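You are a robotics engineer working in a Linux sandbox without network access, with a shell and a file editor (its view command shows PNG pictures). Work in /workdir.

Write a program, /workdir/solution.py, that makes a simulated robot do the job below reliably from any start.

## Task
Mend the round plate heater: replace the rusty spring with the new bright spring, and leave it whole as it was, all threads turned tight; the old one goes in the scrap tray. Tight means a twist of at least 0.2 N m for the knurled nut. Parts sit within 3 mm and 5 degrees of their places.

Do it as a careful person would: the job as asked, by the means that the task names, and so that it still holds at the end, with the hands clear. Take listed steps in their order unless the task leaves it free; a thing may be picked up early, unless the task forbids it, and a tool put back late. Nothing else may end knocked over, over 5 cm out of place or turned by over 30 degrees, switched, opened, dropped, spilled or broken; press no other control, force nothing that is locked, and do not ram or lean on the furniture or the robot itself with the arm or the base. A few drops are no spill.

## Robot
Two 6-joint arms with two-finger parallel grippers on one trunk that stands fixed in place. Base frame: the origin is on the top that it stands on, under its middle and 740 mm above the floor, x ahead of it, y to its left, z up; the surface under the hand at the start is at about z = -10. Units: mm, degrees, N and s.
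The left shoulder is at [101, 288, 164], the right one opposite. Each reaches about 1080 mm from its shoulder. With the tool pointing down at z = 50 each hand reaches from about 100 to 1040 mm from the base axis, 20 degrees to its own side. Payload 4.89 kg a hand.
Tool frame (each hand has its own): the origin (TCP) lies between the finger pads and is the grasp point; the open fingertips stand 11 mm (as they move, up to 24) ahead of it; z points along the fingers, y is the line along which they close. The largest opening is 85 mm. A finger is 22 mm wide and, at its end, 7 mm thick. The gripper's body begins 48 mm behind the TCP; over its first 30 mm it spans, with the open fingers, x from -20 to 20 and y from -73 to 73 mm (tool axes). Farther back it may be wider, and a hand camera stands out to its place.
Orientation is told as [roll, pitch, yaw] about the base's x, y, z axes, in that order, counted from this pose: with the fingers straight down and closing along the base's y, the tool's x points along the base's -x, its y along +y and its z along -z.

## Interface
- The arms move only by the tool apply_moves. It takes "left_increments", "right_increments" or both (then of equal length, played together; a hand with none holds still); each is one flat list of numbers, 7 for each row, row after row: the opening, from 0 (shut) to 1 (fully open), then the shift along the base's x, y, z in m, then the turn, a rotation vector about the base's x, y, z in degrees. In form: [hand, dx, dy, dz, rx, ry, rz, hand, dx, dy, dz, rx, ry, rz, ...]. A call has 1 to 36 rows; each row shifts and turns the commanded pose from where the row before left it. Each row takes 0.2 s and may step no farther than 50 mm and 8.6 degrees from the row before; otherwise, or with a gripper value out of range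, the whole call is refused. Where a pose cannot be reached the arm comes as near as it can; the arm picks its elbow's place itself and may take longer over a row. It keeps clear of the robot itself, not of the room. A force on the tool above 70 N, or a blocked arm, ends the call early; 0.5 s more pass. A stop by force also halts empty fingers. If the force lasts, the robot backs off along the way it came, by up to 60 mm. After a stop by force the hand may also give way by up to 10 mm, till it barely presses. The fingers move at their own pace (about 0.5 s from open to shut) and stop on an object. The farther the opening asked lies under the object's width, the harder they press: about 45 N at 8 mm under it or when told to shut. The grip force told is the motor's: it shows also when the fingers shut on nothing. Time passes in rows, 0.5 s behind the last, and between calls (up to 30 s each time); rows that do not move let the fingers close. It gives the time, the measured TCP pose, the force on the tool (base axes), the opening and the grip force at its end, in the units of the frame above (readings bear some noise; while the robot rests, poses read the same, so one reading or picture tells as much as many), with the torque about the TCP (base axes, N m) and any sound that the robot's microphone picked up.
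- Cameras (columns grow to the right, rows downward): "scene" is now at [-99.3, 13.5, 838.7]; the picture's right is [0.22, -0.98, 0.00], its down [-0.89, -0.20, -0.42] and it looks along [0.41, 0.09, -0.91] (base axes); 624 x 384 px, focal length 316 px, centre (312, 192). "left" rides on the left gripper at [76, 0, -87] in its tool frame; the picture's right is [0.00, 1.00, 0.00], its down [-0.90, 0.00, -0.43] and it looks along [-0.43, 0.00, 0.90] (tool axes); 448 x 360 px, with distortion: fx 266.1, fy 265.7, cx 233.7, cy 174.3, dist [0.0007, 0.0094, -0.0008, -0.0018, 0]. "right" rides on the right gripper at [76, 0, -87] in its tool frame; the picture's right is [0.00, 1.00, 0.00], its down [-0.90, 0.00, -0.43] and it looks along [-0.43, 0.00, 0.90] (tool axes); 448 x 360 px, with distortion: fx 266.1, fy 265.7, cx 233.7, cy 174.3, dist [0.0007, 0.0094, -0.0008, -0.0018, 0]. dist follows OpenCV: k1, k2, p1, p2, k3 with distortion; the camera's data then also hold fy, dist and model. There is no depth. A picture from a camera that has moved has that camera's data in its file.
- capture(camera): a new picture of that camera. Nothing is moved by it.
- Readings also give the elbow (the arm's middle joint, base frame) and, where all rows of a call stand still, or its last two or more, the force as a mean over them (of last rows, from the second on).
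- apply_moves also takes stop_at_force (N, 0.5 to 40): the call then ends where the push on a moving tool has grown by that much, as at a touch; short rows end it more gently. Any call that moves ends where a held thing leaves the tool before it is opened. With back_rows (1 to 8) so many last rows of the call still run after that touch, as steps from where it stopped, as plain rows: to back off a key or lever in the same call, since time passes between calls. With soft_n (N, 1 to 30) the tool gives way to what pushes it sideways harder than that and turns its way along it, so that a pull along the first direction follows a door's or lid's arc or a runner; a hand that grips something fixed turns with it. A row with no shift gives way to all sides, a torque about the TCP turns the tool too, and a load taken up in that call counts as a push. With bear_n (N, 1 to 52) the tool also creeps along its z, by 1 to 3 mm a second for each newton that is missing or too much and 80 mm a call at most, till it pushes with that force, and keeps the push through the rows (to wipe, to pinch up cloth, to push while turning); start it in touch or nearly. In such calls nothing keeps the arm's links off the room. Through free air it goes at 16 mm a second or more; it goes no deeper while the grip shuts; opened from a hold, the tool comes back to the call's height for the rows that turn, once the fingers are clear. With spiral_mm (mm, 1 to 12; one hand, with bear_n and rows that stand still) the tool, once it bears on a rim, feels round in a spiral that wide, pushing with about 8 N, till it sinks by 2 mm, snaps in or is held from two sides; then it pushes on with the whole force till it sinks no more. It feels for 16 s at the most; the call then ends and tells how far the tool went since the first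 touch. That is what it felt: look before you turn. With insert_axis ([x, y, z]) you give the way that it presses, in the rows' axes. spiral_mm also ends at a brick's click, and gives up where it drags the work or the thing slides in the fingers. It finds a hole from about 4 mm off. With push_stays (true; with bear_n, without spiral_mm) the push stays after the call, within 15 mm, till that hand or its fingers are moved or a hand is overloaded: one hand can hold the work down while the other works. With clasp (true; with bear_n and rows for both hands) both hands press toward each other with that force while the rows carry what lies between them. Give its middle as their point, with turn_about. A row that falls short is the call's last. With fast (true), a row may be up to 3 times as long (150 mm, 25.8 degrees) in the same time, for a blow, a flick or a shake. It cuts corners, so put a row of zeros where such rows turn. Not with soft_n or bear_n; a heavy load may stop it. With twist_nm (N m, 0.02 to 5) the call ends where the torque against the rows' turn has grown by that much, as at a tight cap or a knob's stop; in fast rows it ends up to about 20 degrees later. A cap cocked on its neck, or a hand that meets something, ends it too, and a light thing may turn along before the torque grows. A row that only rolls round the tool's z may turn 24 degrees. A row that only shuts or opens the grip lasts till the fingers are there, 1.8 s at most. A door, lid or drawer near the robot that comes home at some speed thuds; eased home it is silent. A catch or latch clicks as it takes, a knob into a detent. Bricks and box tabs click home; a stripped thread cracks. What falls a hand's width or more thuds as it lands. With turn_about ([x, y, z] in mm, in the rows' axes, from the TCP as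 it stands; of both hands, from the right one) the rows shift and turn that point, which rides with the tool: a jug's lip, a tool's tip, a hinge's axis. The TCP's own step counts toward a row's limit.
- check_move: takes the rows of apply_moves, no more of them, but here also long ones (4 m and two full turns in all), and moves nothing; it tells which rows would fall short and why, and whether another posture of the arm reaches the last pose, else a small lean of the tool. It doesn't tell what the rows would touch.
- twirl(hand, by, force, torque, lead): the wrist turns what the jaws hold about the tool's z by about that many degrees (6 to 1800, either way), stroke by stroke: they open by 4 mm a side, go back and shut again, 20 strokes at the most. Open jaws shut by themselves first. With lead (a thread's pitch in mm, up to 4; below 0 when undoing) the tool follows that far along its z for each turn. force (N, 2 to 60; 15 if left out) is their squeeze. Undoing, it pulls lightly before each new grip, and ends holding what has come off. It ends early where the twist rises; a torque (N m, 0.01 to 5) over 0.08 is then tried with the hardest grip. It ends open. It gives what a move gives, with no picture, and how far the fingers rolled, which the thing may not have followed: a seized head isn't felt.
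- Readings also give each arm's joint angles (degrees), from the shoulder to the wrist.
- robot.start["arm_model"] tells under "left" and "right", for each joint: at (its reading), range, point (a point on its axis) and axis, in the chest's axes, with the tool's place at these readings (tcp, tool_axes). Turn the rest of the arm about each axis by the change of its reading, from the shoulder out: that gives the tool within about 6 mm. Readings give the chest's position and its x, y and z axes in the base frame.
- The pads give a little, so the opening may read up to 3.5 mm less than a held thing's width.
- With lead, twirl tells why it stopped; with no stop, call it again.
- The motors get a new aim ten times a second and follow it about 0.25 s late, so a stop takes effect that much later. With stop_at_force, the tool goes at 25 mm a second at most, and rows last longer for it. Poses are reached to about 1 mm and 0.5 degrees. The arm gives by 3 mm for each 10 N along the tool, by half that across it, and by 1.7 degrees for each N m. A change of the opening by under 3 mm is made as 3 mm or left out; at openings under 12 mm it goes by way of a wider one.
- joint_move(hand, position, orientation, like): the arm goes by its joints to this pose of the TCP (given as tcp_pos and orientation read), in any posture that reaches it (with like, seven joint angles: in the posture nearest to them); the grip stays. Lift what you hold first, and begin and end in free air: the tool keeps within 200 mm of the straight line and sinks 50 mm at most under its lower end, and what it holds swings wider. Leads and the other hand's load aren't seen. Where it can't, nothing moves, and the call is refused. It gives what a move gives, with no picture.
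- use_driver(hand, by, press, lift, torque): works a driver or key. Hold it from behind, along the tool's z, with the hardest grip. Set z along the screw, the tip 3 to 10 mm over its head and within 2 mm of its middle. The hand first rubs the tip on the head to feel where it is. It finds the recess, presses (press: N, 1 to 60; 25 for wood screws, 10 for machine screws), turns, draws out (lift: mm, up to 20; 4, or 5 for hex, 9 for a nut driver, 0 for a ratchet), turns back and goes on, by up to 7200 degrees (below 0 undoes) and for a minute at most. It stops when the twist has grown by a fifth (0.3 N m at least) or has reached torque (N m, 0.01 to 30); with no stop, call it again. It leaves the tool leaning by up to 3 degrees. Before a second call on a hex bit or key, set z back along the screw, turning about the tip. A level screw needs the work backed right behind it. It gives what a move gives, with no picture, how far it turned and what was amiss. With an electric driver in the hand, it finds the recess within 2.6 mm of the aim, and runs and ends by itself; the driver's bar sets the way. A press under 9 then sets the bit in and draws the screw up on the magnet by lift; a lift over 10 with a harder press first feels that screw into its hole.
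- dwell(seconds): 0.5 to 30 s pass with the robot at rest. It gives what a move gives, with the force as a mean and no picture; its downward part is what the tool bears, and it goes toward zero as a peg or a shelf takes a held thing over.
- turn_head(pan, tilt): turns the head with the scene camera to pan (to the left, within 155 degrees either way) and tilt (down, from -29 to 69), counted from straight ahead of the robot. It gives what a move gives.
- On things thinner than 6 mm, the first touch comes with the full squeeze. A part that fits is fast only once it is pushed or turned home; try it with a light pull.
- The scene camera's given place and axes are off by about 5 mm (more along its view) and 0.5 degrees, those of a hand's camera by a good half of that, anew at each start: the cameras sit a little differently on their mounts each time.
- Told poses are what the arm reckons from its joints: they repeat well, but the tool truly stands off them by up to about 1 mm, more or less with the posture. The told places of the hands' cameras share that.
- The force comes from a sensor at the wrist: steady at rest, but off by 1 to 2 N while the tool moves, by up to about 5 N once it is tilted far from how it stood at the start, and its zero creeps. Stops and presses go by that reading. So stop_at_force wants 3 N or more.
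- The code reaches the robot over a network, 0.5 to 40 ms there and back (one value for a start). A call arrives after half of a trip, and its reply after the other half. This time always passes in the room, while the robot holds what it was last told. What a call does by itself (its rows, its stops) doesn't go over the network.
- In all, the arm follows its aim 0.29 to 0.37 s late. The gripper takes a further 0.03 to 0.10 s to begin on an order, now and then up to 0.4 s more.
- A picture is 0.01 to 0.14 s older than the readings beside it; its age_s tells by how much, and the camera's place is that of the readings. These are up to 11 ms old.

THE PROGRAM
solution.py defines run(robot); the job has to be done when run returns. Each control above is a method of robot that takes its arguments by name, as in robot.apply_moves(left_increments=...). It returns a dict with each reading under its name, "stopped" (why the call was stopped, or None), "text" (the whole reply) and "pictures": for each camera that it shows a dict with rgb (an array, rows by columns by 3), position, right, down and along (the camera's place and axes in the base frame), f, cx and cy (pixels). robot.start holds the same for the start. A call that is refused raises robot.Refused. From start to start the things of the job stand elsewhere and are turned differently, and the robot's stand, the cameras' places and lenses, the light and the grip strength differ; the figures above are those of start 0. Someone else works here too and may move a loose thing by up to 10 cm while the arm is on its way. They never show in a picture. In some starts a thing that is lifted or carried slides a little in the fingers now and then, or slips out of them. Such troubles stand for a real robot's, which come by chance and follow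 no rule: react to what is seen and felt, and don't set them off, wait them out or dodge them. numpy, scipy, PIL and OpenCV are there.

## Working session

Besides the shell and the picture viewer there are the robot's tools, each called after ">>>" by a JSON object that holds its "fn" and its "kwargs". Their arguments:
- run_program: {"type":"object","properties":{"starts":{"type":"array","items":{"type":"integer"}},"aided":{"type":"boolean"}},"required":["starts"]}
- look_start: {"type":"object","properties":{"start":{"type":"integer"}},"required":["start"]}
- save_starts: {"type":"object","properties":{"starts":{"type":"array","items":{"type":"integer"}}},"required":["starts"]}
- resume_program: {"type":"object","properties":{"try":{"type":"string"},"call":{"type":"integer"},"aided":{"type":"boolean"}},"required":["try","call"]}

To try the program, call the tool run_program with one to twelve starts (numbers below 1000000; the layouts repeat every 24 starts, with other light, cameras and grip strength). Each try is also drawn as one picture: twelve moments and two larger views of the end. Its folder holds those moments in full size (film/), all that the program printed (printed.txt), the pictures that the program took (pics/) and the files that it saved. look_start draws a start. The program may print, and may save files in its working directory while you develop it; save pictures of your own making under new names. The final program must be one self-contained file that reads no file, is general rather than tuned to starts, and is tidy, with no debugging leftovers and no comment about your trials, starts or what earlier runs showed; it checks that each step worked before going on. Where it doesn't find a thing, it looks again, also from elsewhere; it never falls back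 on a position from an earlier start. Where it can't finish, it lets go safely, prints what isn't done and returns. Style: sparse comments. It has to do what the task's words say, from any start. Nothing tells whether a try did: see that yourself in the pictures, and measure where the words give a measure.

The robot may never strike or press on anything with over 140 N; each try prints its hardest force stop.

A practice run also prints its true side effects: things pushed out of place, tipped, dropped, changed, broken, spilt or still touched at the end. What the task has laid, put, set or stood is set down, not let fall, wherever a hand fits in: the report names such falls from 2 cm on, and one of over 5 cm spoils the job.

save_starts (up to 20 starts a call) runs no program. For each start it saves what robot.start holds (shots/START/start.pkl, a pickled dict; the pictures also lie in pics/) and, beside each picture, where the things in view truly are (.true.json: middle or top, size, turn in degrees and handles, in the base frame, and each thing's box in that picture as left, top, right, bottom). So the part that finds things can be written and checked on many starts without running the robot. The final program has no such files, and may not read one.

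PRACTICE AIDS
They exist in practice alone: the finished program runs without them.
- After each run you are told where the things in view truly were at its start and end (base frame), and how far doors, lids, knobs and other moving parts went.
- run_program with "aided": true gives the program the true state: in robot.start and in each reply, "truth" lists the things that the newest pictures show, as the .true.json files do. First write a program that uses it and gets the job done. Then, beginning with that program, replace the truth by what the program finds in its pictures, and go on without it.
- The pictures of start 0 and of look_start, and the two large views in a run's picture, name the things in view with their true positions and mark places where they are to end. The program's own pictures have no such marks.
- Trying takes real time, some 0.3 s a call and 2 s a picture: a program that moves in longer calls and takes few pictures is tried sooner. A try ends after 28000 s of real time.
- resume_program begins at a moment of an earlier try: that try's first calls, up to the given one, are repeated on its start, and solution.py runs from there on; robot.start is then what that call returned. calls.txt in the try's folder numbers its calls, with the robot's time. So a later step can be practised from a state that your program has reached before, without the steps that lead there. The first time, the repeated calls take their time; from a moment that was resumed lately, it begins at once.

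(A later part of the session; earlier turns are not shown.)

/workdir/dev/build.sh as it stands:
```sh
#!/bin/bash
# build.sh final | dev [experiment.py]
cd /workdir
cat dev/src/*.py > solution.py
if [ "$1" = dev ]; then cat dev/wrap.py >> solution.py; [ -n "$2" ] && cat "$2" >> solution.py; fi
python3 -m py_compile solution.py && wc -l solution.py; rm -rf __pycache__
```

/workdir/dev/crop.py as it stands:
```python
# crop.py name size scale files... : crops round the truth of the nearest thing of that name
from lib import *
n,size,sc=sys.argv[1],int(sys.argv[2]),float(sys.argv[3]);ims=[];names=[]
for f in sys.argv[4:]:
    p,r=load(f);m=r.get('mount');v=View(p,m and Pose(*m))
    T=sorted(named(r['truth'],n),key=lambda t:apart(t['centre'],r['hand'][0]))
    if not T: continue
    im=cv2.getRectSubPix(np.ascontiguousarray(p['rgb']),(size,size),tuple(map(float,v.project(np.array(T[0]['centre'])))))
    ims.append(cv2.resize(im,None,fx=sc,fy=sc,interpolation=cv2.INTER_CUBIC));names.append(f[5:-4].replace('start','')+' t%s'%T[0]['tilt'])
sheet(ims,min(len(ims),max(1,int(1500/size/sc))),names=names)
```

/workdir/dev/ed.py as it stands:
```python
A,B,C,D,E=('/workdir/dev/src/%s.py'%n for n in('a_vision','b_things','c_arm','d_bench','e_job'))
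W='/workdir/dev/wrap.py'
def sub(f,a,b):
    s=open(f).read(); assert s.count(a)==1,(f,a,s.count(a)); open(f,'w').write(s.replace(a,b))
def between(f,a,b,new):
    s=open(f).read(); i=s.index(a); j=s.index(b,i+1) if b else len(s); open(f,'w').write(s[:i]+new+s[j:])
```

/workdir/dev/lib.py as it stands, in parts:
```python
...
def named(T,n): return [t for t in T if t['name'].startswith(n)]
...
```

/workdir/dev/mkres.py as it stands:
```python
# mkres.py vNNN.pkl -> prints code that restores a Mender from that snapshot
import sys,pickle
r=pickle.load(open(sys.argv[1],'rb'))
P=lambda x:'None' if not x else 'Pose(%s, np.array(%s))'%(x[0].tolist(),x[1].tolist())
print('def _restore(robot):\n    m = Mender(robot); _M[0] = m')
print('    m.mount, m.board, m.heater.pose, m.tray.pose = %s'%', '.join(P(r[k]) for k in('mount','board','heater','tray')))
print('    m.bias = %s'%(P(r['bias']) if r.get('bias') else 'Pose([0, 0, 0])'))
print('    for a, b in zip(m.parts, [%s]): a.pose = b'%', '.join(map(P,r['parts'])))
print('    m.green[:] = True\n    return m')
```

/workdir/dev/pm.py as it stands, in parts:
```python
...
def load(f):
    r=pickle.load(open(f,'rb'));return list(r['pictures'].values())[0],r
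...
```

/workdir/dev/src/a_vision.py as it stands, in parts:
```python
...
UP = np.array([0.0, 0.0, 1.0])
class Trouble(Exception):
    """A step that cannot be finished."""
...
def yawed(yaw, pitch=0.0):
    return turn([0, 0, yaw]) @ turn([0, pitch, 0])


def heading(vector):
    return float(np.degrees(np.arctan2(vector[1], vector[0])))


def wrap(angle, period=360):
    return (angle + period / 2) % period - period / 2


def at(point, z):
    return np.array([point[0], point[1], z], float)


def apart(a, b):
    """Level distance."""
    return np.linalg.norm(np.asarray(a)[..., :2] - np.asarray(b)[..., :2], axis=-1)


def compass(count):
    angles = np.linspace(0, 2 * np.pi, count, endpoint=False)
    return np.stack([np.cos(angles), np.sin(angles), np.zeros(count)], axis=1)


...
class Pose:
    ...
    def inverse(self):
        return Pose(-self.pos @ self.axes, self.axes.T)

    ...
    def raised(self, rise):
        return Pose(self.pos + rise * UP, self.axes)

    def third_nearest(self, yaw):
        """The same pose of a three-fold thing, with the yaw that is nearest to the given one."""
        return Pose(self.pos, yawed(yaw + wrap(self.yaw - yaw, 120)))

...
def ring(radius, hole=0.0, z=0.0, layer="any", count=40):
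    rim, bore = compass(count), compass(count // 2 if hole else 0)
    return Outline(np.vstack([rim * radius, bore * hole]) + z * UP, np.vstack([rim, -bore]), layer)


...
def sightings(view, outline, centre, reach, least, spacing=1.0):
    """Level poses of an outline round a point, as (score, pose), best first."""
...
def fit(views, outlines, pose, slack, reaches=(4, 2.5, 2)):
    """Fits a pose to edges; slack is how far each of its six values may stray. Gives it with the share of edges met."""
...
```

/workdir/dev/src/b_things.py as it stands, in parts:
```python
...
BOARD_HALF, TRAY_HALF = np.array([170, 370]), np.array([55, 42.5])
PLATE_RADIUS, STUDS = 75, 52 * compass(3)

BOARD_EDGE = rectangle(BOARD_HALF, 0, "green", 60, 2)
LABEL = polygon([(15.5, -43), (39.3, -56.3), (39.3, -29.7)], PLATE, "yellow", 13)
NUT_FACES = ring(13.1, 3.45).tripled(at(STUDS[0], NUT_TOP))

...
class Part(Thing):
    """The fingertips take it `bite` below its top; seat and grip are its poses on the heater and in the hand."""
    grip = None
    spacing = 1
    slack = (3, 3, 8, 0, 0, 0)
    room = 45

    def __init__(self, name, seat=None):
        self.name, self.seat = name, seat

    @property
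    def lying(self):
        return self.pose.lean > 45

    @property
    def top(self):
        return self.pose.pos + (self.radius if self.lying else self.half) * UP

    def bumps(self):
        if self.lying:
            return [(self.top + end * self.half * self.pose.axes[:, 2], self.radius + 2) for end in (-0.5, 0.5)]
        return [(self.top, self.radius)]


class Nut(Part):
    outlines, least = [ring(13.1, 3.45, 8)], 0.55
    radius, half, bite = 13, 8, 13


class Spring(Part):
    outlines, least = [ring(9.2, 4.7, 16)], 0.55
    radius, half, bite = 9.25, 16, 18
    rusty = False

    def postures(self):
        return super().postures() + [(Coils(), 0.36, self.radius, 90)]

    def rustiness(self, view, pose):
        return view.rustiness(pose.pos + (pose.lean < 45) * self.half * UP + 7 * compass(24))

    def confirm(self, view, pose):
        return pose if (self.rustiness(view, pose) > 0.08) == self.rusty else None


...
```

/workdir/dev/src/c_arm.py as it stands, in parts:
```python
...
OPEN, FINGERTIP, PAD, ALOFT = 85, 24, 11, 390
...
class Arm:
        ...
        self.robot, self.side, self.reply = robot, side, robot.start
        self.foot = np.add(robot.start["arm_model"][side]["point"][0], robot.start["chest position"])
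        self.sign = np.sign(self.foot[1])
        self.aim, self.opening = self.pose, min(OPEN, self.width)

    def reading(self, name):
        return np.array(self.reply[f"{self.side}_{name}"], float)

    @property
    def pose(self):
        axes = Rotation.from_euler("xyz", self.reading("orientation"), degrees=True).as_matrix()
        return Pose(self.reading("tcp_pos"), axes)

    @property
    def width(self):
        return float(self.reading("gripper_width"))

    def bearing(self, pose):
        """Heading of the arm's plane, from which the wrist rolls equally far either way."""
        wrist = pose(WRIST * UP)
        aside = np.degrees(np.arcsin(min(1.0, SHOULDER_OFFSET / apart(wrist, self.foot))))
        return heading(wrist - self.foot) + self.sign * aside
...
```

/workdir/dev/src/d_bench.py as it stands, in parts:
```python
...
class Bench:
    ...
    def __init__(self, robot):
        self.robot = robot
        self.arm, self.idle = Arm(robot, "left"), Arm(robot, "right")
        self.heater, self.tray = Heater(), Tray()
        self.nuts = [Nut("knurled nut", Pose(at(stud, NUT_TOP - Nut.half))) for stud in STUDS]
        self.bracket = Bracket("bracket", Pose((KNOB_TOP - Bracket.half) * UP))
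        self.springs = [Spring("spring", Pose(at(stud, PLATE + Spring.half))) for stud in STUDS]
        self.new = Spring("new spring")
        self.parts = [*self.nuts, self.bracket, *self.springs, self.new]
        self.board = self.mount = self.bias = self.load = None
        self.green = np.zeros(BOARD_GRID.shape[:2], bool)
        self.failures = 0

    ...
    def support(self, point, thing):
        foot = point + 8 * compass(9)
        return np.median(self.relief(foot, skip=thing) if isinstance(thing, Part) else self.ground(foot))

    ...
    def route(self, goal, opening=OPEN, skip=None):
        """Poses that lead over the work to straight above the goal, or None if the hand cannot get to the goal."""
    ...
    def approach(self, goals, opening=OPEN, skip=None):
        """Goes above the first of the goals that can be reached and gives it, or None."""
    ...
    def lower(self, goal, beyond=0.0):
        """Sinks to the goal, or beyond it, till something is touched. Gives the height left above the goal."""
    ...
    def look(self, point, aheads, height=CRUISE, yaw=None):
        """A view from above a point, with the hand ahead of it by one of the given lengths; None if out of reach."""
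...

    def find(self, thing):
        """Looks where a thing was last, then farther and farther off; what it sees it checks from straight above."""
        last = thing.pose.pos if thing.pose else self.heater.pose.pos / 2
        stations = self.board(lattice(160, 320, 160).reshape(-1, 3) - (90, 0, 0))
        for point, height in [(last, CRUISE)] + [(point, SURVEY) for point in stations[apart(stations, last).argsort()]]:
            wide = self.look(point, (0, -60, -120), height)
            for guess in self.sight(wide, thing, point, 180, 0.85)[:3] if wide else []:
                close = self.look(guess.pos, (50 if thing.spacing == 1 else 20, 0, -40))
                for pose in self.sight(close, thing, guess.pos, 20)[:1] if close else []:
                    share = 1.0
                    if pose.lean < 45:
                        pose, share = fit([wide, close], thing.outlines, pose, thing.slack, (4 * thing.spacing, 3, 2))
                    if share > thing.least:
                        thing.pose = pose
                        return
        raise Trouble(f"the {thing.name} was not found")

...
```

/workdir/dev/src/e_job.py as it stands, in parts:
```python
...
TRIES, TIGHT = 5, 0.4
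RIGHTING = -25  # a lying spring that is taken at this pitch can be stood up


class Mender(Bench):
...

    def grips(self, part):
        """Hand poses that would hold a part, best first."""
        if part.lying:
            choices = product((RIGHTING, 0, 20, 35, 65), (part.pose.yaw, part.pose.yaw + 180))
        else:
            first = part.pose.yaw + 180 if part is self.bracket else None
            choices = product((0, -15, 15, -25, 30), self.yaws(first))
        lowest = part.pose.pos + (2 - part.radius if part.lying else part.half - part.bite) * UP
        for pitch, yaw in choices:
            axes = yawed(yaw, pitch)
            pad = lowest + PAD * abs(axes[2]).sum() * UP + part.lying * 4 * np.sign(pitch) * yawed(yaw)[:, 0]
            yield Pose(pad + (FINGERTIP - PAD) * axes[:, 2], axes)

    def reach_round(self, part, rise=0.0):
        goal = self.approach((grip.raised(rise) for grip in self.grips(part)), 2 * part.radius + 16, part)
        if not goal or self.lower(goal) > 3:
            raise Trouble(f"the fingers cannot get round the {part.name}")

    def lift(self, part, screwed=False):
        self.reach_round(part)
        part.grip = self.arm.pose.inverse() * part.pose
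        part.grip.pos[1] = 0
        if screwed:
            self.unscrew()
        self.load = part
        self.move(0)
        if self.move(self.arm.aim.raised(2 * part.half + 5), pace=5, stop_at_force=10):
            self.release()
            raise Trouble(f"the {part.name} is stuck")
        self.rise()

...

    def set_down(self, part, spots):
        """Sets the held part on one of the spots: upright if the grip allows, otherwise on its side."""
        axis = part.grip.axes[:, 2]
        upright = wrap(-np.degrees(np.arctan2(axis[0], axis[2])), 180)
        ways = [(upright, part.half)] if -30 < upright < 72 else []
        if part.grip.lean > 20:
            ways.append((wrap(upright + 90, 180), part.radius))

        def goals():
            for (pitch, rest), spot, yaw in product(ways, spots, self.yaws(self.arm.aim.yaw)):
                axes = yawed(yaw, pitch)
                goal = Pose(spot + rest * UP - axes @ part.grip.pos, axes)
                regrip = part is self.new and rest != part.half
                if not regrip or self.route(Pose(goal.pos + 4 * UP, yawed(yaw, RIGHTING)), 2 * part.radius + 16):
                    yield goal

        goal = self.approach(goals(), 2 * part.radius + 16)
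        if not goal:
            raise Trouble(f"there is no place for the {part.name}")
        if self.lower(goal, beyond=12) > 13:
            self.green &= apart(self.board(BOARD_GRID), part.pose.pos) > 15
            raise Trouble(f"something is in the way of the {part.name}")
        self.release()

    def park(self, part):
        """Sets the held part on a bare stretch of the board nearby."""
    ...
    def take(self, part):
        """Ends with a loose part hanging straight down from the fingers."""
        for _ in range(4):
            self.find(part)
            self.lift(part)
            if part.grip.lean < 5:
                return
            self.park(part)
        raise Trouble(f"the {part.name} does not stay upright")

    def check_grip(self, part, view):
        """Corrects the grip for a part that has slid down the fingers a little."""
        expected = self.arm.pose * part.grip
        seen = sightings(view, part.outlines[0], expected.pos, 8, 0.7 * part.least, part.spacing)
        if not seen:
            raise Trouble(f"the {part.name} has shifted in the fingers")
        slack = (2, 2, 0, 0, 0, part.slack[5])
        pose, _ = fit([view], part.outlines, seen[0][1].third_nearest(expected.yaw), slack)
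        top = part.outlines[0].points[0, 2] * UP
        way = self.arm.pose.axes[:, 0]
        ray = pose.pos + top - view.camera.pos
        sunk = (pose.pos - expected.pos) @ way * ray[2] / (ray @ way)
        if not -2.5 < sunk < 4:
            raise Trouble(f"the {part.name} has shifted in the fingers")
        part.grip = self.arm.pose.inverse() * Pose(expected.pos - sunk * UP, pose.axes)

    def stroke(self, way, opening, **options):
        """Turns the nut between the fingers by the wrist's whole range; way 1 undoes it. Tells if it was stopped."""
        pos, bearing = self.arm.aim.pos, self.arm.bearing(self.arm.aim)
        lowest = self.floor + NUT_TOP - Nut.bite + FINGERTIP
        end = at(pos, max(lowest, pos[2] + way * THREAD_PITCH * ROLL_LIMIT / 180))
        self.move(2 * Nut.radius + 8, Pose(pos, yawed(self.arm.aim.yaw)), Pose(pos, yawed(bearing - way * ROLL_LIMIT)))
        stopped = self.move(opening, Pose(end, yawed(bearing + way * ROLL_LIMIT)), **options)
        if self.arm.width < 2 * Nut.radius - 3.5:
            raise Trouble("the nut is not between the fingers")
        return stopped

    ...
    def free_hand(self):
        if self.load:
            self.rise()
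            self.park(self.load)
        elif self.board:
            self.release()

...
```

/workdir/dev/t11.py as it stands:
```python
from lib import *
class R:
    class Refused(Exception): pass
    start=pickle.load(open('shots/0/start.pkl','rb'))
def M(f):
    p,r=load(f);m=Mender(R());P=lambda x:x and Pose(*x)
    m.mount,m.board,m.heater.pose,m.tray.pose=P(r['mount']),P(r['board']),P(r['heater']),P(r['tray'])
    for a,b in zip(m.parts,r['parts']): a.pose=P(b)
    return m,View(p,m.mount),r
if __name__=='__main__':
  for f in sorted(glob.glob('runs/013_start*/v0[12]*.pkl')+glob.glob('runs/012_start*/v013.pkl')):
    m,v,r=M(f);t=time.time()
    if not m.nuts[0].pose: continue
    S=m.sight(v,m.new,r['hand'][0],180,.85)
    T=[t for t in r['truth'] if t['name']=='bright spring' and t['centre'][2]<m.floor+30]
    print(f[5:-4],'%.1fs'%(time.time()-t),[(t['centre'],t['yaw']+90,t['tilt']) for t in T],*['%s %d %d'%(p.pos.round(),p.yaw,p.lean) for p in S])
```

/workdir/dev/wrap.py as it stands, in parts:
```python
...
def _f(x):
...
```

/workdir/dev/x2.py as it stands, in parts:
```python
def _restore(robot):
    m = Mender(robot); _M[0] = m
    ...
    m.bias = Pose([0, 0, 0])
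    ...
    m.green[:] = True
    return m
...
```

View /workdir/pics/m.png

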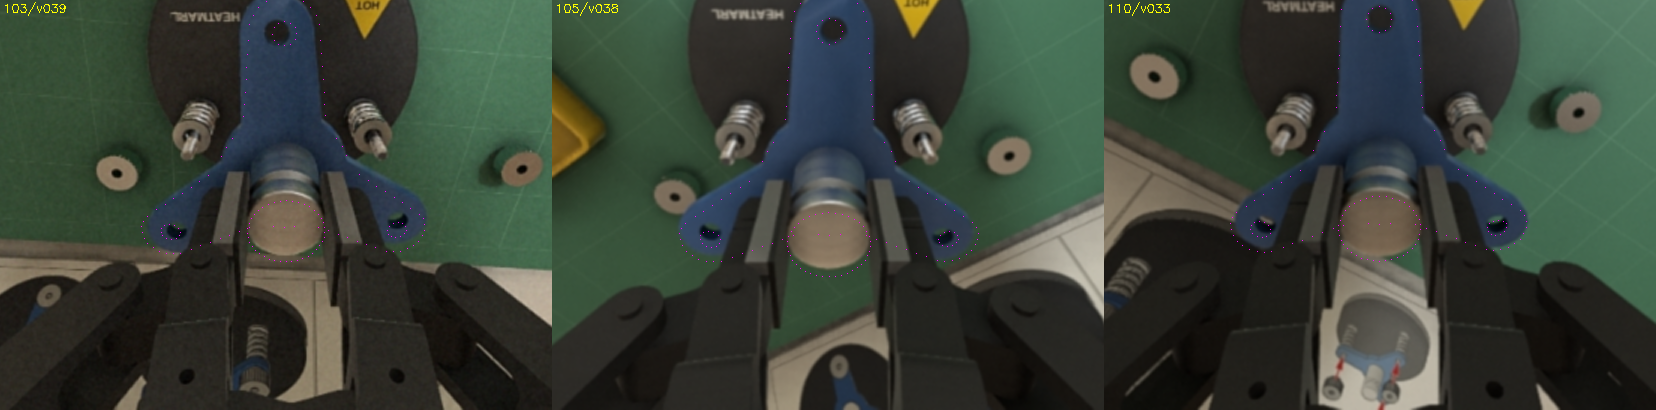

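```bash
cd /workdir && cat > dev/t13.py <<'E'
from t11 import *
Rr={'n':[],'s':[]}
for d in sorted(glob.glob('runs/020_*')+glob.glob('runs/017_*')):
    for f in sorted(glob.glob(d+'/v0[2-6]*.pkl')):
        r=pickle.load(open(f,'rb'))
        if r['load'] not in (0,1,2,7): continue
        m,v,r=M(f);part=m.parts[r['load']]
        hand=Pose(*r['hand']);exp=hand*Pose(*r['grip'])
        t=min(named(r['truth'],'knur' if r['load']<3 else 'bright'),key=lambda t:np.linalg.norm(t['centre']-exp.pos))
        true=Pose(t['centre'])
        seen=sightings(v,part.outlines[0],exp.pos,8,.3,1)
        pose,sh=fit([v],part.outlines,seen[0][1],(2,2,0,0,0,0))
        p2,sh2=fit([v],part.outlines,seen[0][1],(3,3,8,0,0,0))
        p3,sh3=fit([v],part.outlines,seen[0][1],(3,3,8,8,8,0))
        e=lambda p:(p.pos-exp.pos)@hand.axes
        Rr['n' if r['load']<3 else 's'].append(np.r_[e(true),t['tilt'],seen[0][0],e(pose)[:2],sh,e(p2),sh2,e(p3),p3.lean,sh3])
for k,a in Rr.items():
    a=np.array(a);print(k,len(a),'true xyz tilt|score|fit2 xy sh|fit3 xyz sh|fit5 xyz lean sh')
    for f in (np.mean,np.std,np.min,np.max): print(f(a,axis=0))
E
python3 dev/t13.py; grep -h '< find' runs/020_*/log.txt | python3 -c "
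import sys,re,numpy as np
for l in sys.stdin:
    m=re.search(r'\((\S+) (\S+) (\S+)\|.*true \[(.*?)\]',l)
    if m:
        e=np.array(m.groups()[:3],float)-np.array(m[4].split(','),float)
        if abs(e[2])>3.6 and abs(e[2])<10: print(l.strip())
" | head
```

```text
n 45 true xyz tilt|score|fit2 xy sh|fit3 xyz sh|fit5 xyz lean sh
[ 0.09 -0.11 -0.39  0.09  0.76  0.04 -0.01  0.84  1.12  0.01 -1.4   0.87  2.15 -0.04 -2.52  1.52  0.89]
[0.38 0.31 0.99 0.28 0.05 0.72 0.18 0.06 0.34 0.18 0.83 0.05 0.45 0.2  0.9  0.57 0.06]
[-0.76 -0.83 -3.6   0.    0.68 -2.45 -0.46  0.58  0.3  -0.47 -4.42  0.72  0.84 -0.63 -5.65  0.2   0.77]
[ 0.9   0.68  1.59  1.    0.85  1.78  0.38  0.93  1.89  0.42  0.49  0.98  2.98  0.42 -0.89  2.78  0.98]
s 16 true xyz tilt|score|fit2 xy sh|fit3 xyz sh|fit5 xyz lean sh
[-0.01 -0.08 -1.42 22.56  0.8  -0.71 -0.03  0.91 -1.28 -0.02  0.71  0.89  1.1  -0.15 -1.26  2.98  0.92]
[ 0.48  0.33  0.64 59.51  0.04  0.45  0.26  0.04  0.32  0.26  0.73  0.03  0.64  0.23  0.79  0.63  0.05]
[-0.86 -0.45 -2.64  0.    0.75 -1.6  -0.35  0.82 -1.98 -0.37 -0.67  0.82 -0.61 -0.37 -2.21  1.86  0.8 ]
[  0.86   0.98  -0.55 180.     0.89  -0.11   0.71   0.97  -0.8    0.68   2.19   0.95   2.07   0.42   1.07   4.02   1.  ]
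< find  (121.4 -107.9 1.0|113.5) true [122.0, -108.0, 5.0] 113.0/None
< find  (121.2 -108.0 1.0|113.5) true [122.0, -108.0, 5.0] 113.0/None
< find  (121.2 -107.9 1.0|113.3) true [122.0, -108.0, 5.0] 113.0/None
< find  (188.9 -152.6 1.5|88.5) true [190.0, -153.0, 6.0] -92.0/None
< find  (189.2 -153.0 1.5|88.5) true [190.0, -153.0, 6.0] -92.0/None
< find  (189.2 -152.7 1.5|88.4) true [190.0, -153.0, 6.0] -92.0/None
< find  (200.8 -125.6 1.7|87.1) true [201.0, -126.0, 6.0] -93.0/None
< find  (200.8 -125.8 1.7|87.2) true [202.0, -126.0, 6.0] -93.0/None
< find  (200.9 -125.9 1.7|87.2) true [202.0, -126.0, 6.0] -93.0/None
< find  (178.4 -130.3 3.0|76.4) true [179.0, -131.0, 7.0] -104.0/None
```

```bash
cd /workdir/dev && python3 - <<'X'
from ed import *
sub(B,'''    room = 45

    def __init__''','''    room = 45
    tumbles = (0, 90, -90, 180)  # the pitches in which it may be set down, best first

    def __init__''')
sub(B,'''    @property
    def top(self):''','''    @property
    def upright(self):
        return self.pose.axes[2, 2] > 0.7

    @property
    def top(self):''')
sub(B,'''    radius, half, bite = 13, 8, 13
''','''    radius, half, bite = 13, 8, 13

    def confirm(self, view, pose):
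        collar_up = pose.lean < 45 and sightings(view, COLLAR, pose.pos, 2, 0.25)
        return Pose(pose.pos, yawed(0, 180)) if collar_up else pose
''')
sub(B,"NUT_FACES = ","COLLAR = ring(8, z=8)\nNUT_FACES = ")
sub(B,'''    rusty = False

''','''    tumbles = (0, 180, 90, -90)
    rusty = False

    @property
    def upright(self):
        return not self.lying

''')
sub(B,'''        return [(self.top, self.radius)]

''','''        return [(self.top, self.radius)]

    def grips(self, pose, yaws):
        """Hand poses that would hold it in a pose, best first."""
        lying = pose.lean > 45
        if lying:
            pitches, yaws = (RIGHTING, 0, 20, 35, RIGHTING + 90), heading(pose.axes[:, 2]) + np.array([180, 0])
        else:
            pitches = (0, -15, 15, RIGHTING, 30) if pose.axes[2, 2] > 0 else (RIGHTING, 0, -15, 15, 30)
        lowest = pose.pos + (2 - self.radius if lying else self.half - self.bite) * UP
        for pitch, yaw in product(pitches, yaws):
            axes = yawed(yaw, pitch)
            pad = lowest + PAD * abs(axes[2]).sum() * UP
            if pose.axes[2, 2] < 0.7:  # after a quarter turn it has to stand out below the pads
                pad += max(4, 17 - (self.half if lying else self.radius)) * np.sign(pitch) * yawed(yaw)[:, 0]
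            yield Pose(pad + (FINGERTIP - PAD) * axes[:, 2], axes)

''')
sub(B,"PLATE_RADIUS, STUDS = 75, 52 * compass(3)\n","PLATE_RADIUS, STUDS = 75, 52 * compass(3)\nRIGHTING = -25  # from this pitch the hand can give a part a quarter turn\n")
sub(E,"RIGHTING = -25  # a lying spring that is taken at this pitch can be stood up\n","")
between(E,"    def grips(self, part):","    def lift(",'''    def reach_round(self, part, rise=0.0):
        yaws = self.yaws(part.pose.yaw + 180 if part is self.bracket else None)
        goal = self.approach(part.grips(part.pose.raised(rise), yaws), 2 * part.radius + 16, part)
        if not goal or self.lower(goal) > 3:
            raise Trouble(f"the fingers cannot get round the {part.name}")

''')
between(E,"    def set_down(","        if not goal:\n            raise Trouble(f\"there is no",'''    def set_down(self, part, spots):
        """Sets the held part on one of the spots: upright if the grip allows, otherwise so that it can be righted."""
        opening = 2 * part.radius + 16
        upright = -heading(part.grip.axes[::-2, 2])
        tumbles = [tumble for tumble in part.tumbles if RIGHTING - 7 < wrap(upright + tumble) < RIGHTING + 97]

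        def goals():
            for tumble, spot, yaw in product(tumbles, spots, self.yaws(self.arm.aim.yaw)):
                axes, lying = yawed(yaw, wrap(upright + tumble)), abs(tumble) == 90
                pose = Pose(spot + (part.radius if lying else part.half) * UP, axes @ part.grip.axes)
                if not lying or part is self.old or self.route(next(part.grips(pose, [yaw])), opening):
                    yield pose * part.grip.inverse()

        goal = self.approach(goals(), opening)
''')
sub(E,'''        for _ in range(4):
            self.find(part)
            self.lift(part)
            if part.grip.lean < 5:''','''        for _ in range(6):
            self.find(part)
            self.lift(part)
            if part.upright and part.grip.lean < 5:''')
between(E,"    def check_grip(","    def stroke(",'''    def check_grip(self, part, view):
        """Corrects the grip for a part that has turned or slid down in the fingers a little."""
        expected = self.arm.pose * part.grip
        for _, pose in sightings(view, part.outlines[0], expected.pos, 8, 0.7 * part.least, part.spacing)[:1]:
            if part is self.bracket:
                pose, _ = fit([view], part.outlines, pose.third_nearest(expected.yaw), part.slack, (8, 4, 2.5, 2))
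            else:
                pose, _ = fit([view], part.outlines, pose, (2, 2, 0, 0, 0, 0))
                way, ray = self.arm.pose.axes[:, 0], pose(part.half * UP) - view.camera.pos
                pose.pos -= ray * ((pose.pos - expected.pos) @ way) / (ray @ way)
            if -4 < pose.pos[2] - expected.pos[2] < 3 and pose.lean < 2.5:
                part.grip = self.arm.pose.inverse() * pose
                return
        raise Trouble(f"the {part.name} has shifted in the fingers")

''')
sub(D,"self.board = self.mount = self.bias = self.load = None","self.board = self.mount = self.bias = self.load = self.old = None")
sub(D,'''                    if pose.lean < 45:
                        pose, share = fit([wide, close], thing.outlines, pose, thing.slack, (4 * thing.spacing, 3, 2))
''','''                    if pose.axes[2, 2] > 0.7:
                        pose, share = self.measure([wide, close], thing, pose)
''')
sub(D,'''    def find(self, thing):''','''    def measure(self, views, thing, pose):
        """Fits the pose of an upright thing; one that is about level on its support is taken to stand on it."""
        pose, share = fit(views, thing.outlines, pose, thing.slack, (4 * thing.spacing, 3, 2))
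        rest = self.support(pose.pos, thing) + thing.half
        if abs(pose.pos[2] - rest) < 5.5 and pose.lean < 2.5:
            slack = np.multiply(thing.slack, (1, 1, 0, 0, 0, 1))
            pose, _ = fit(views[-1:], thing.outlines, Pose(at(pose.pos, rest), yawed(pose.yaw)), slack)
        return pose, share

    def find(self, thing):''')
X
cd ..; cat > dev/t13.py <<'E'
from t11 import *
up=[]
for d in sorted(glob.glob('runs/020_*')+glob.glob('runs/017_*')):
    for f in sorted(glob.glob(d+'/v0[3-6]*.pkl')):
        m,v,r=M(f);hand=Pose(*r['hand'])
        for t in named(r['truth'],'knur'):
            c=np.array(t['centre'])
            if c[2]>30 or apart(c,hand.pos)>60: continue
            s=sightings(v,Nut.outlines[0],c,5,.3)[0]
            sc=[(sightings(v,ring(R,z=8),s[1].pos,2,-1)+[(0,)])[0][0] for R in (7.5,7.8,8.1,8.4)]
            if t['tilt']>90: print(f[14:],'%.2f'%s[0],np.array(sc))
            else: up.append(sc)
print(len(up),np.max(up,axis=0))
E
python3 dev/t13.py
python3 dev/mkres.py runs/020_start107/v043.pkl > dev/x2.py; cat >> dev/x2.py <<'E'
def _true(part, key):
    return min((x for x in _TRUTH[0] if x['name'].startswith(key)), key=lambda x: apart(x['centre'], part.pose.pos))
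def _experiment(robot):
    m = _restore(robot); nut = m.nuts[0]
    for k in range(3):
        m.look(nut.pose.pos, [50]); t = _true(nut, 'knur'); print(t['centre'], t['tilt'])
        nut.pose = Pose(t['centre'], yawed(0, 180))
        m.lift(nut); m.park(nut)
        for y, a in ((0, 50), (60, 0), (-70, 50), (130, -40)):
            m.look(nut.pose.pos, [a], yaw=y + 20 * k)
        t = _true(nut, 'knur'); print(_f(nut.pose), t)
        nut.pose.pos = np.array(t['centre'])
        m.lift(nut); m.park(nut)
        m.look(nut.pose.pos, [50]); t = _true(nut, 'knur'); print(t['centre'], t['tilt'])
        nut = m.nuts[(k + 1) % 3]; m.failures += 1
E
dev/build.sh dev dev/x2.py
```

```text
107/v042.pkl 0.89 [0.48 0.57 0.   0.  ]
107/v043.pkl 0.93 [0.46 0.52 0.48 0.48]
107/v044.pkl 0.93 [0.77 0.79 0.76 0.76]
107/v045.pkl 0.89 [0.39 0.   0.   0.  ]
107/v046.pkl 0.93 [0.68 0.69 0.   0.  ]
107/v047.pkl 0.94 [0.69 0.7  0.59 0.59]
107/v048.pkl 0.90 [0.55 0.57 0.   0.  ]
107/v049.pkl 0.93 [0.58 0.59 0.   0.  ]
99 [0 0 0 0]
1129 solution.py
```

>>> {"fn": "resume_program", "kwargs": {"try": "020_start107", "call": 293, "aided": true}}

```text
start 107: the program ran to its end; ended at 526 s after 13 calls; force stops 0; side effects: none; picture: runs/021_start107/film.png
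truly, at the start (base frame, mm): round plate heater middle [348.0, 88.0, 44.0], turned -128.0 degrees; bright spring middle [143.0, 177.0, 5.0], turned -104.0 degrees; bright spring middle [337.0, 39.0, 49.0], turned -128.0 degrees; spring bracket middle [333.0, 99.0, 84.0], turned -128.0 degrees; knurled nut middle [303.0, 123.0, 79.0], turned -128.0 degrees; knurled nut middle [337.0, 39.0, 79.0], turned -128.0 degrees; knurled nut middle [392.0, 111.0, 79.0], turned -128.0 degrees; scrap tray top [111.0, 95.0, 5.0], turned -106.0 degrees; leaflet middle [602.0, 26.0, 128.0], turned -102.0 degrees; green project board middle [318.0, 70.0, 7.0], turned -103.0 degrees
truly, at the end (base frame, mm): round plate heater middle [348.0, 88.0, 44.0], turned -128.0 degrees; bright spring middle [303.0, 122.0, 49.0], turned -11.0 degrees; bright spring middle [337.0, 39.0, 49.0], turned -128.0 degrees; bright spring middle [392.0, 111.0, 49.0], turned -128.0 degrees; spring bracket middle [334.0, 99.0, 84.0], turned -128.0 degrees; knurled nut middle [228.0, 113.0, 13.0], turned -60.0 degrees; knurled nut middle [315.0, -36.0, 13.0], turned 17.0 degrees; knurled nut middle [457.0, 153.0, 13.0], turned 22.0 degrees; rusty spring middle [106.0, 96.0, 20.0], turned -126.0 degrees; scrap tray top [111.0, 95.0, 5.0], turned -106.0 degrees; scrap tray middle [110.0, 95.0, 13.0], turned -106.0 degrees; green project board middle [318.0, 70.0, 7.0], turned -103.0 degrees; leaflet middle [602.0, 26.0, 128.0], turned -102.0 degrees
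[211.0, 119.0, 13.0] 180
solution.py", line 592, in move
    raise Trouble(f"the {part.name} is not in the fingers")
<run_path>.Trouble: the knurled nut is not in the fingers

real 24 s, 13 calls, 1 pictures, 4 refusals
```

```bash
cd /workdir && head -12 runs/021_start107/log.txt | cut -c1-200; cut -c1-250 runs/021_start107/refused.txt | head -2; grep -h 'left the tool' runs/0{17,20}_*/log.txt | cut -c1-200; sed -n '186,194p;212,217p' runs/020_start103/log.txt | cut -c1-200
```

```text
m#2 t513 (259.3 51.5 154.9|-37.7) 85 -> (259.3 52.0 154.7|-37.8) F [1.0 0.5 0.6] T-0.08,0.10,-0.01 w85.1 
> lift knurled nut
 m#9 t516 (202.0 121.9 154.9|-17.7 L25.0) 42 -> (202.3 122.3 154.8|-17.8 L25.2) F [1.0 -0.2 1.1] T0.12,0.08,0.00 w42.2 
 > lower (202.0 121.9 34.4|-17.7 L25.0)
  m#10 t521 (202.0 121.9 42.4|-17.7 L25.0) pace=5 stop=4 -> (202.5 122.4 42.6|-17.8 L25.2) F [1.0 0.3 1.1] T0.06,0.07,-0.03 w42.2 
  m#11 t522 (202.0 121.9 34.4|-17.7 L25.0) pace=2 stop=4 -> (202.4 122.5 34.7|-17.8 L25.2) F [1.2 0.3 1.4] T0.04,0.13,-0.02 w42.2 
 < lower 0.30 
 m#12 t524 0 -> (202.1 122.0 36.3|-17.9 L25.3) F [-0.7 0.8 5.9] T-0.05,0.11,-0.06 w24.3 
 m#13 t526 (202.0 121.9 55.4|-17.7 L25.0) pace=5 stop=10 -> (201.4 122.2 49.6|-17.7 L25.7) F [1.1 -0.5 1.1] T0.15,0.09,0.01 w0.0 row 5 the held thing left the tool
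! lift Trouble('the knurled nut is not in the fingers')
Traceback (most recent call last):
  File "solution.py", line 1105, in run
4 left hand would fall short: row 4, 5, 6 (row 4: the arm would meet the robot's body; short by 58.0 mm and 0.0 degrees; another posture of the arm reaches the last pose)
5 left hand would fall short: row 8, 9, 10 (row 8: the arm would meet the robot's body; short by 58.0 mm and 0.0 degrees; another posture of the arm reaches the last pose)
    m#383 t695 (329.8 142.4 158.4|-23.9) pace=25 -> (329.5 142.5 158.8|-23.6) F [0.3 -0.2 -0.8] T0.05,0.04,-0.01 w0.0 row 5 the held thing left the tool
    m#396 t713 (259.0 140.5 56.0|-93.9) pace=5 stop=10 -> (258.7 140.3 56.4|-93.7 L0.4) F [0.8 -0.4 -0.9] T0.09,0.11,0.01 w0.0 row 5 the held thing left the tool
    m#139 t297 (386.8 189.3 36.8|139.9) pace=5 stop=4 -> (386.6 190.1 94.7|139.8) F [0.2 0.2 0.6] T-0.03,0.02,0.01 w0.0 row 12 the held thing left the tool
  m#152 t314 (416.5 275.4 49.8|-48.1) pace=5 stop=10 -> (416.5 275.1 49.6|-48.2) F [0.4 -0.2 -0.5] T0.03,0.07,-0.01 w0.0 row 5 the held thing left the tool
    m#286 t506 (219.9 81.9 154.9|-37.7) pace=25 -> (219.6 82.3 153.2|-37.5) F [1.3 0.2 0.5] T-0.04,0.15,-0.04 w0.0 row 5 the held thing left the tool
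   m#232 t427 (440.3 256.7 94.9|-27.2) pace=5 stop=10 -> (440.3 257.1 77.5|-26.9) F [-0.4 -0.7 0.6] T0.11,-0.08,-0.02 w0.0 row 6 the held thing left the tool
  m#134 t290 0 -> (347.7 123.5 104.6|139.8) F [0.2 0.1 -1.1] T-0.02,0.02,0.00 w25.9 
  m#135 t292 (348.1 123.2 126.0|139.9) pace=5 stop=10 -> (347.8 123.6 125.5|139.8) F [0.4 0.1 -1.4] T-0.03,0.07,0.00 w25.9 
  m#136 t293 (348.1 123.2 151.7|139.9) pace=25 -> (347.9 123.4 151.3|139.8) F [0.2 -0.3 -1.1] T0.05,0.05,0.01 w25.9 
 < lift  (347.9 123.4 132.2|-40.0) grip (-0.0 0.0 -19.1|-179.8)
 > park knurled nut
  > set_down knurled nut [386.8 189.3 1.7]
   m#138 t294 (348.1 123.2 151.7|139.9) (386.8 189.3 151.7|139.9) -> (386.8 189.9 151.3|139.9) F [0.3 -0.3 -0.5] T0.04,0.05,0.00 w25.9 
   > lower (386.8 189.3 28.8|139.9)
    m#139 t297 (386.8 189.3 36.8|139.9) pace=5 stop=4 -> (386.6 190.1 94.7|139.8) F [0.2 0.2 0.6] T-0.03,0.02,0.01 w0.0 row 12 the held thing left the tool
   m#149 t310 (416.5 275.4 36.8|-48.1) pace=5 stop=4 -> (416.6 275.2 36.9|-48.2) F [0.3 -0.4 0.0] T0.06,0.06,0.01 w42.1 
   m#150 t312 (416.5 275.4 28.8|-48.1) pace=2 stop=4 -> (416.3 275.0 28.7|-48.2) F [0.4 0.1 0.3] T-0.02,0.07,0.00 w42.1 
  < lower -0.13 
  m#151 t313 0 -> (416.3 274.9 28.7|-48.2) F [-0.3 -0.4 -0.2] T0.03,0.01,0.01 w25.6 
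  m#152 t314 (416.5 275.4 49.8|-48.1) pace=5 stop=10 -> (416.5 275.1 49.6|-48.2) F [0.4 -0.2 -0.5] T0.03,0.07,-0.01 w0.0 row 5 the held thing left the tool
 ! lift Trouble('the knurled nut is not in the fingers')
```

```bash
cd /workdir && python3 dev/mkres.py runs/020_start107/v043.pkl > dev/x2.py; cat >> dev/x2.py <<'E'
def _true(part, key):
    return min((x for x in _TRUTH[0] if x['name'].startswith(key)), key=lambda x: apart(x['centre'], part.pose.pos))
def _experiment(robot):
    m = _restore(robot); nut = m.nuts[0]
    for k in range(7):
      try:
        m.free_hand()
        m.look(nut.pose.pos, [50]); t = _true(nut, 'knur'); print(t['centre'], t['tilt'], end=' -> ')
        nut.pose = Pose(t['centre'], yawed(0, 180))
        m.lift(nut); m.park(nut)
        for y, a in ((0, 50), (60, 0), (-70, 50), (130, -40)):
            m.look(nut.pose.pos, [a], yaw=y + 20 * k)
        t = _true(nut, 'knur'); print(nut.pose.pos, round(heading(nut.pose.axes[:, 2])), t['centre'], t['yaw'], t['tilt'], end=' -> ')
        nut.pose.pos = np.array(t['centre'])
        m.lift(nut); m.park(nut)
        m.look(nut.pose.pos, [50]); t = _true(nut, 'knur'); print(t['centre'], t['tilt'])
        nut = m.nuts[k % 3]
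      except Trouble as e: print(e)
E
dev/build.sh dev dev/x2.py
```

```text
1132 solution.py
```

>>> {"fn": "resume_program", "kwargs": {"try": "020_start107", "call": 293, "aided": true}}

```text
start 107: the program ran to its end; ended at 1097 s after 368 calls; force stops 0; side effects: none; picture: runs/022_start107/film.png
truly, at the start (base frame, mm): round plate heater middle [348.0, 88.0, 44.0], turned -128.0 degrees; bright spring middle [143.0, 177.0, 5.0], turned -104.0 degrees; bright spring middle [337.0, 39.0, 49.0], turned -128.0 degrees; spring bracket middle [333.0, 99.0, 84.0], turned -128.0 degrees; knurled nut middle [303.0, 123.0, 79.0], turned -128.0 degrees; knurled nut middle [337.0, 39.0, 79.0], turned -128.0 degrees; knurled nut middle [392.0, 111.0, 79.0], turned -128.0 degrees; scrap tray top [111.0, 95.0, 5.0], turned -106.0 degrees; leaflet middle [602.0, 26.0, 128.0], turned -102.0 degrees; green project board middle [318.0, 70.0, 7.0], turned -103.0 degrees
truly, at the end (base frame, mm): round plate heater middle [348.0, 88.0, 44.0], turned -128.0 degrees; bright spring middle [337.0, 39.0, 49.0], turned -128.0 degrees; bright spring middle [392.0, 111.0, 49.0], turned -128.0 degrees; spring bracket middle [334.0, 98.0, 84.0], turned -128.0 degrees; knurled nut middle [219.0, 81.0, 13.0], turned 40.0 degrees; knurled nut middle [293.0, -32.0, 13.0], turned 65.0 degrees; knurled nut middle [456.0, 152.0, 13.0], turned -145.0 degrees; rusty spring middle [106.0, 96.0, 20.0], turned -126.0 degrees; scrap tray top [111.0, 95.0, 5.0], turned -106.0 degrees; leaflet middle [602.0, 26.0, 128.0], turned -102.0 degrees; green project board middle [318.0, 70.0, 7.0], turned -103.0 degrees; scrap tray middle [110.0, 95.0, 13.0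], turned -106.0 degrees
[211.0, 119.0, 13.0] 180 -> [220.4  81.3  18.3] 62 [217.0, 83.0, 17.0] -28.0 90 -> [220.0, 82.0, 13.0] 0
[220.0, 82.0, 13.0] 0 -> [220.3  81.3  16.6] 62 [220.0, 82.0, 17.0] -29.0 90 -> [220.0, 82.0, 13.0] 180
[315.0, -36.0, 13.0] 0 -> [316.5 -37.9  17.4] 102 [318.0, -38.0, 17.0] 11.0 90 -> the knurled nut is not in the fingers
[311.0, -6.0, 13.0] 0 -> [292.8 -32.2  17.4] 42 [293.0, -32.0, 17.0] -48.0 90 -> [293.0, -32.0, 13.0] 180
[220.0, 82.0, 13.0] 180 -> [219.9  81.6  19.5] 62 [220.0, 82.0, 17.0] -27.0 90 -> [219.0, 81.0, 13.0] 0
[293.0, -32.0, 13.0] 180 -> [293.2 -32.9  18.6] 42 [292.0, -31.0, 17.0] 132.0 90 -> [293.0, -32.0, 13.0] 0
[457.0, 153.0, 13.0] 0 -> [456.7 152.2  17.3] -78 [456.0, 152.0, 17.0] -168.0 90 -> [456.0, 152.0, 13.0] 180
real 777 s, 368 calls, 41 pictures, 16 refusals
```

```bash
cd /workdir && grep -B7 '^!' runs/022_start107/log.txt | cut -c1-200; grep -h ' 0 -> ' runs/022_start107/log.txt | cut -c1-150; grep -A1 'TOUCH' runs/022_start107/log.txt | grep '< lower' | tr -d '\n'; python3 dev/crop.py knur 62 3 runs/022_start107/v0{02,03,04,05,08,09,10,11,14,15,16,17,19,20,21,22,25,26,27,28,37,38,39,40}.pkl
```

```text
 > lower (314.9 -23.8 32.4|-77.8 L25.0)
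  m#150 t738 (314.9 -23.8 40.4|-77.8 L25.0) pace=5 stop=4 -> (315.4 -23.3 40.6|-78.0 L25.2) F [1.5 -0.7 0.7] T0.17,0.11,-0.10 w42.2 
  m#151 t739 (314.9 -23.8 32.4|-77.8 L25.0) pace=2 stop=4 -> (315.3 -23.5 32.0|-78.0 L25.2) F [1.5 -0.6 0.7] T0.17,0.11,-0.10 w42.2 
 < lower -0.40 
 m#152 t740 0 -> (315.3 -23.3 32.2|-78.0 L25.2) F [1.6 -0.2 1.0] T0.16,0.16,-0.12 w24.0 
 m#153 t742 (314.9 -23.8 53.4|-77.8 L25.0) pace=5 stop=10 -> (315.1 -23.2 53.2|-78.0 L25.2) F [1.8 -0.7 -0.3] T0.17,0.13,-0.14 w24.0 
 m#154 t744 (314.9 -23.8 154.9|-77.8 L25.0) pace=25 -> (315.3 -23.4 153.3|-78.0 L25.2) F [1.3 -0.4 0.4] T0.12,0.06,-0.11 w0.0 row 5 the held thing left the tool
! lift Trouble('the knurled nut is not in the fingers')
 m#13 t525 0 -> (201.8 122.3 34.6|-17.8 L25.2) F [1.0 -0.3 1.9] T0.11,0.10,-0.01 w25.6 
 m#49 t576 0 -> (223.9 95.6 32.2|-118.3 L25.2) F [1.9 -0.1 0.2] T0.03,0.14,-0.16 w24.0 
 m#69 t610 0 -> (212.4 88.1 34.3|-37.8 L25.2) F [1.2 -0.5 1.7] T0.18,0.15,-0.04 w25.3 
 m#103 t657 0 -> (227.3 95.3 32.6|-117.9 L25.2) F [1.2 0.1 0.5] T0.05,0.11,-0.13 w24.0 
 m#123 t693 0 -> (306.0 -32.9 35.1|-17.5 L25.2) F [1.3 0.3 2.2] T0.13,0.14,-0.01 w25.6 
 m#152 t740 0 -> (315.3 -23.3 32.2|-78.0 L25.2) F [1.6 -0.2 1.0] T0.16,0.16,-0.12 w24.0 
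 m#163 t761 0 -> (303.9 -11.8 34.2|42.2 L25.2) F [0.0 0.9 1.8] T-0.17,0.09,0.00 w24.0 
 m#198 t810 0 -> (303.8 -21.5 32.9|-138.0 L25.1) F [1.8 0.5 0.7] T-0.03,0.15,-0.10 w24.0 
 m#218 t845 0 -> (212.0 88.1 34.2|-37.9 L25.2) F [1.2 0.1 1.7] T0.12,0.13,-0.05 w24.3 
 m#252 t891 0 -> (226.7 95.2 32.1|-118.1 L25.3) F [2.2 -0.3 -0.1] T0.03,0.22,-0.18 w24.0 
 m#272 t926 0 -> (285.1 -25.6 34.9|-37.9 L25.5) F [1.1 0.2 3.8] T0.08,0.13,-0.06 w24.3 
 m#304 t982 0 -> (302.9 -20.7 32.8|-137.9 L25.5) F [1.9 0.7 0.4] T-0.04,0.24,-0.13 w24.0 
 m#324 t1017 0 -> (449.2 158.8 34.2|-38.3 L25.3) F [1.8 -0.4 1.3] T0.17,0.17,-0.04 w24.3 
 m#357 t1075 0 -> (459.1 138.1 32.6|102.3 L25.3) F [0.1 1.0 2.1] T-0.35,0.05,0.04 w24.0 
  < lower 0.40   < lower -0.08   < lower -1.29   < lower -0.00   < lower -0.39   < lower -0.38   < lower 0.54   < lower 1.68   < lower 2.40   < lower 0.87   < lower -0.02   < lower -0.58   < lower 0.21 
```

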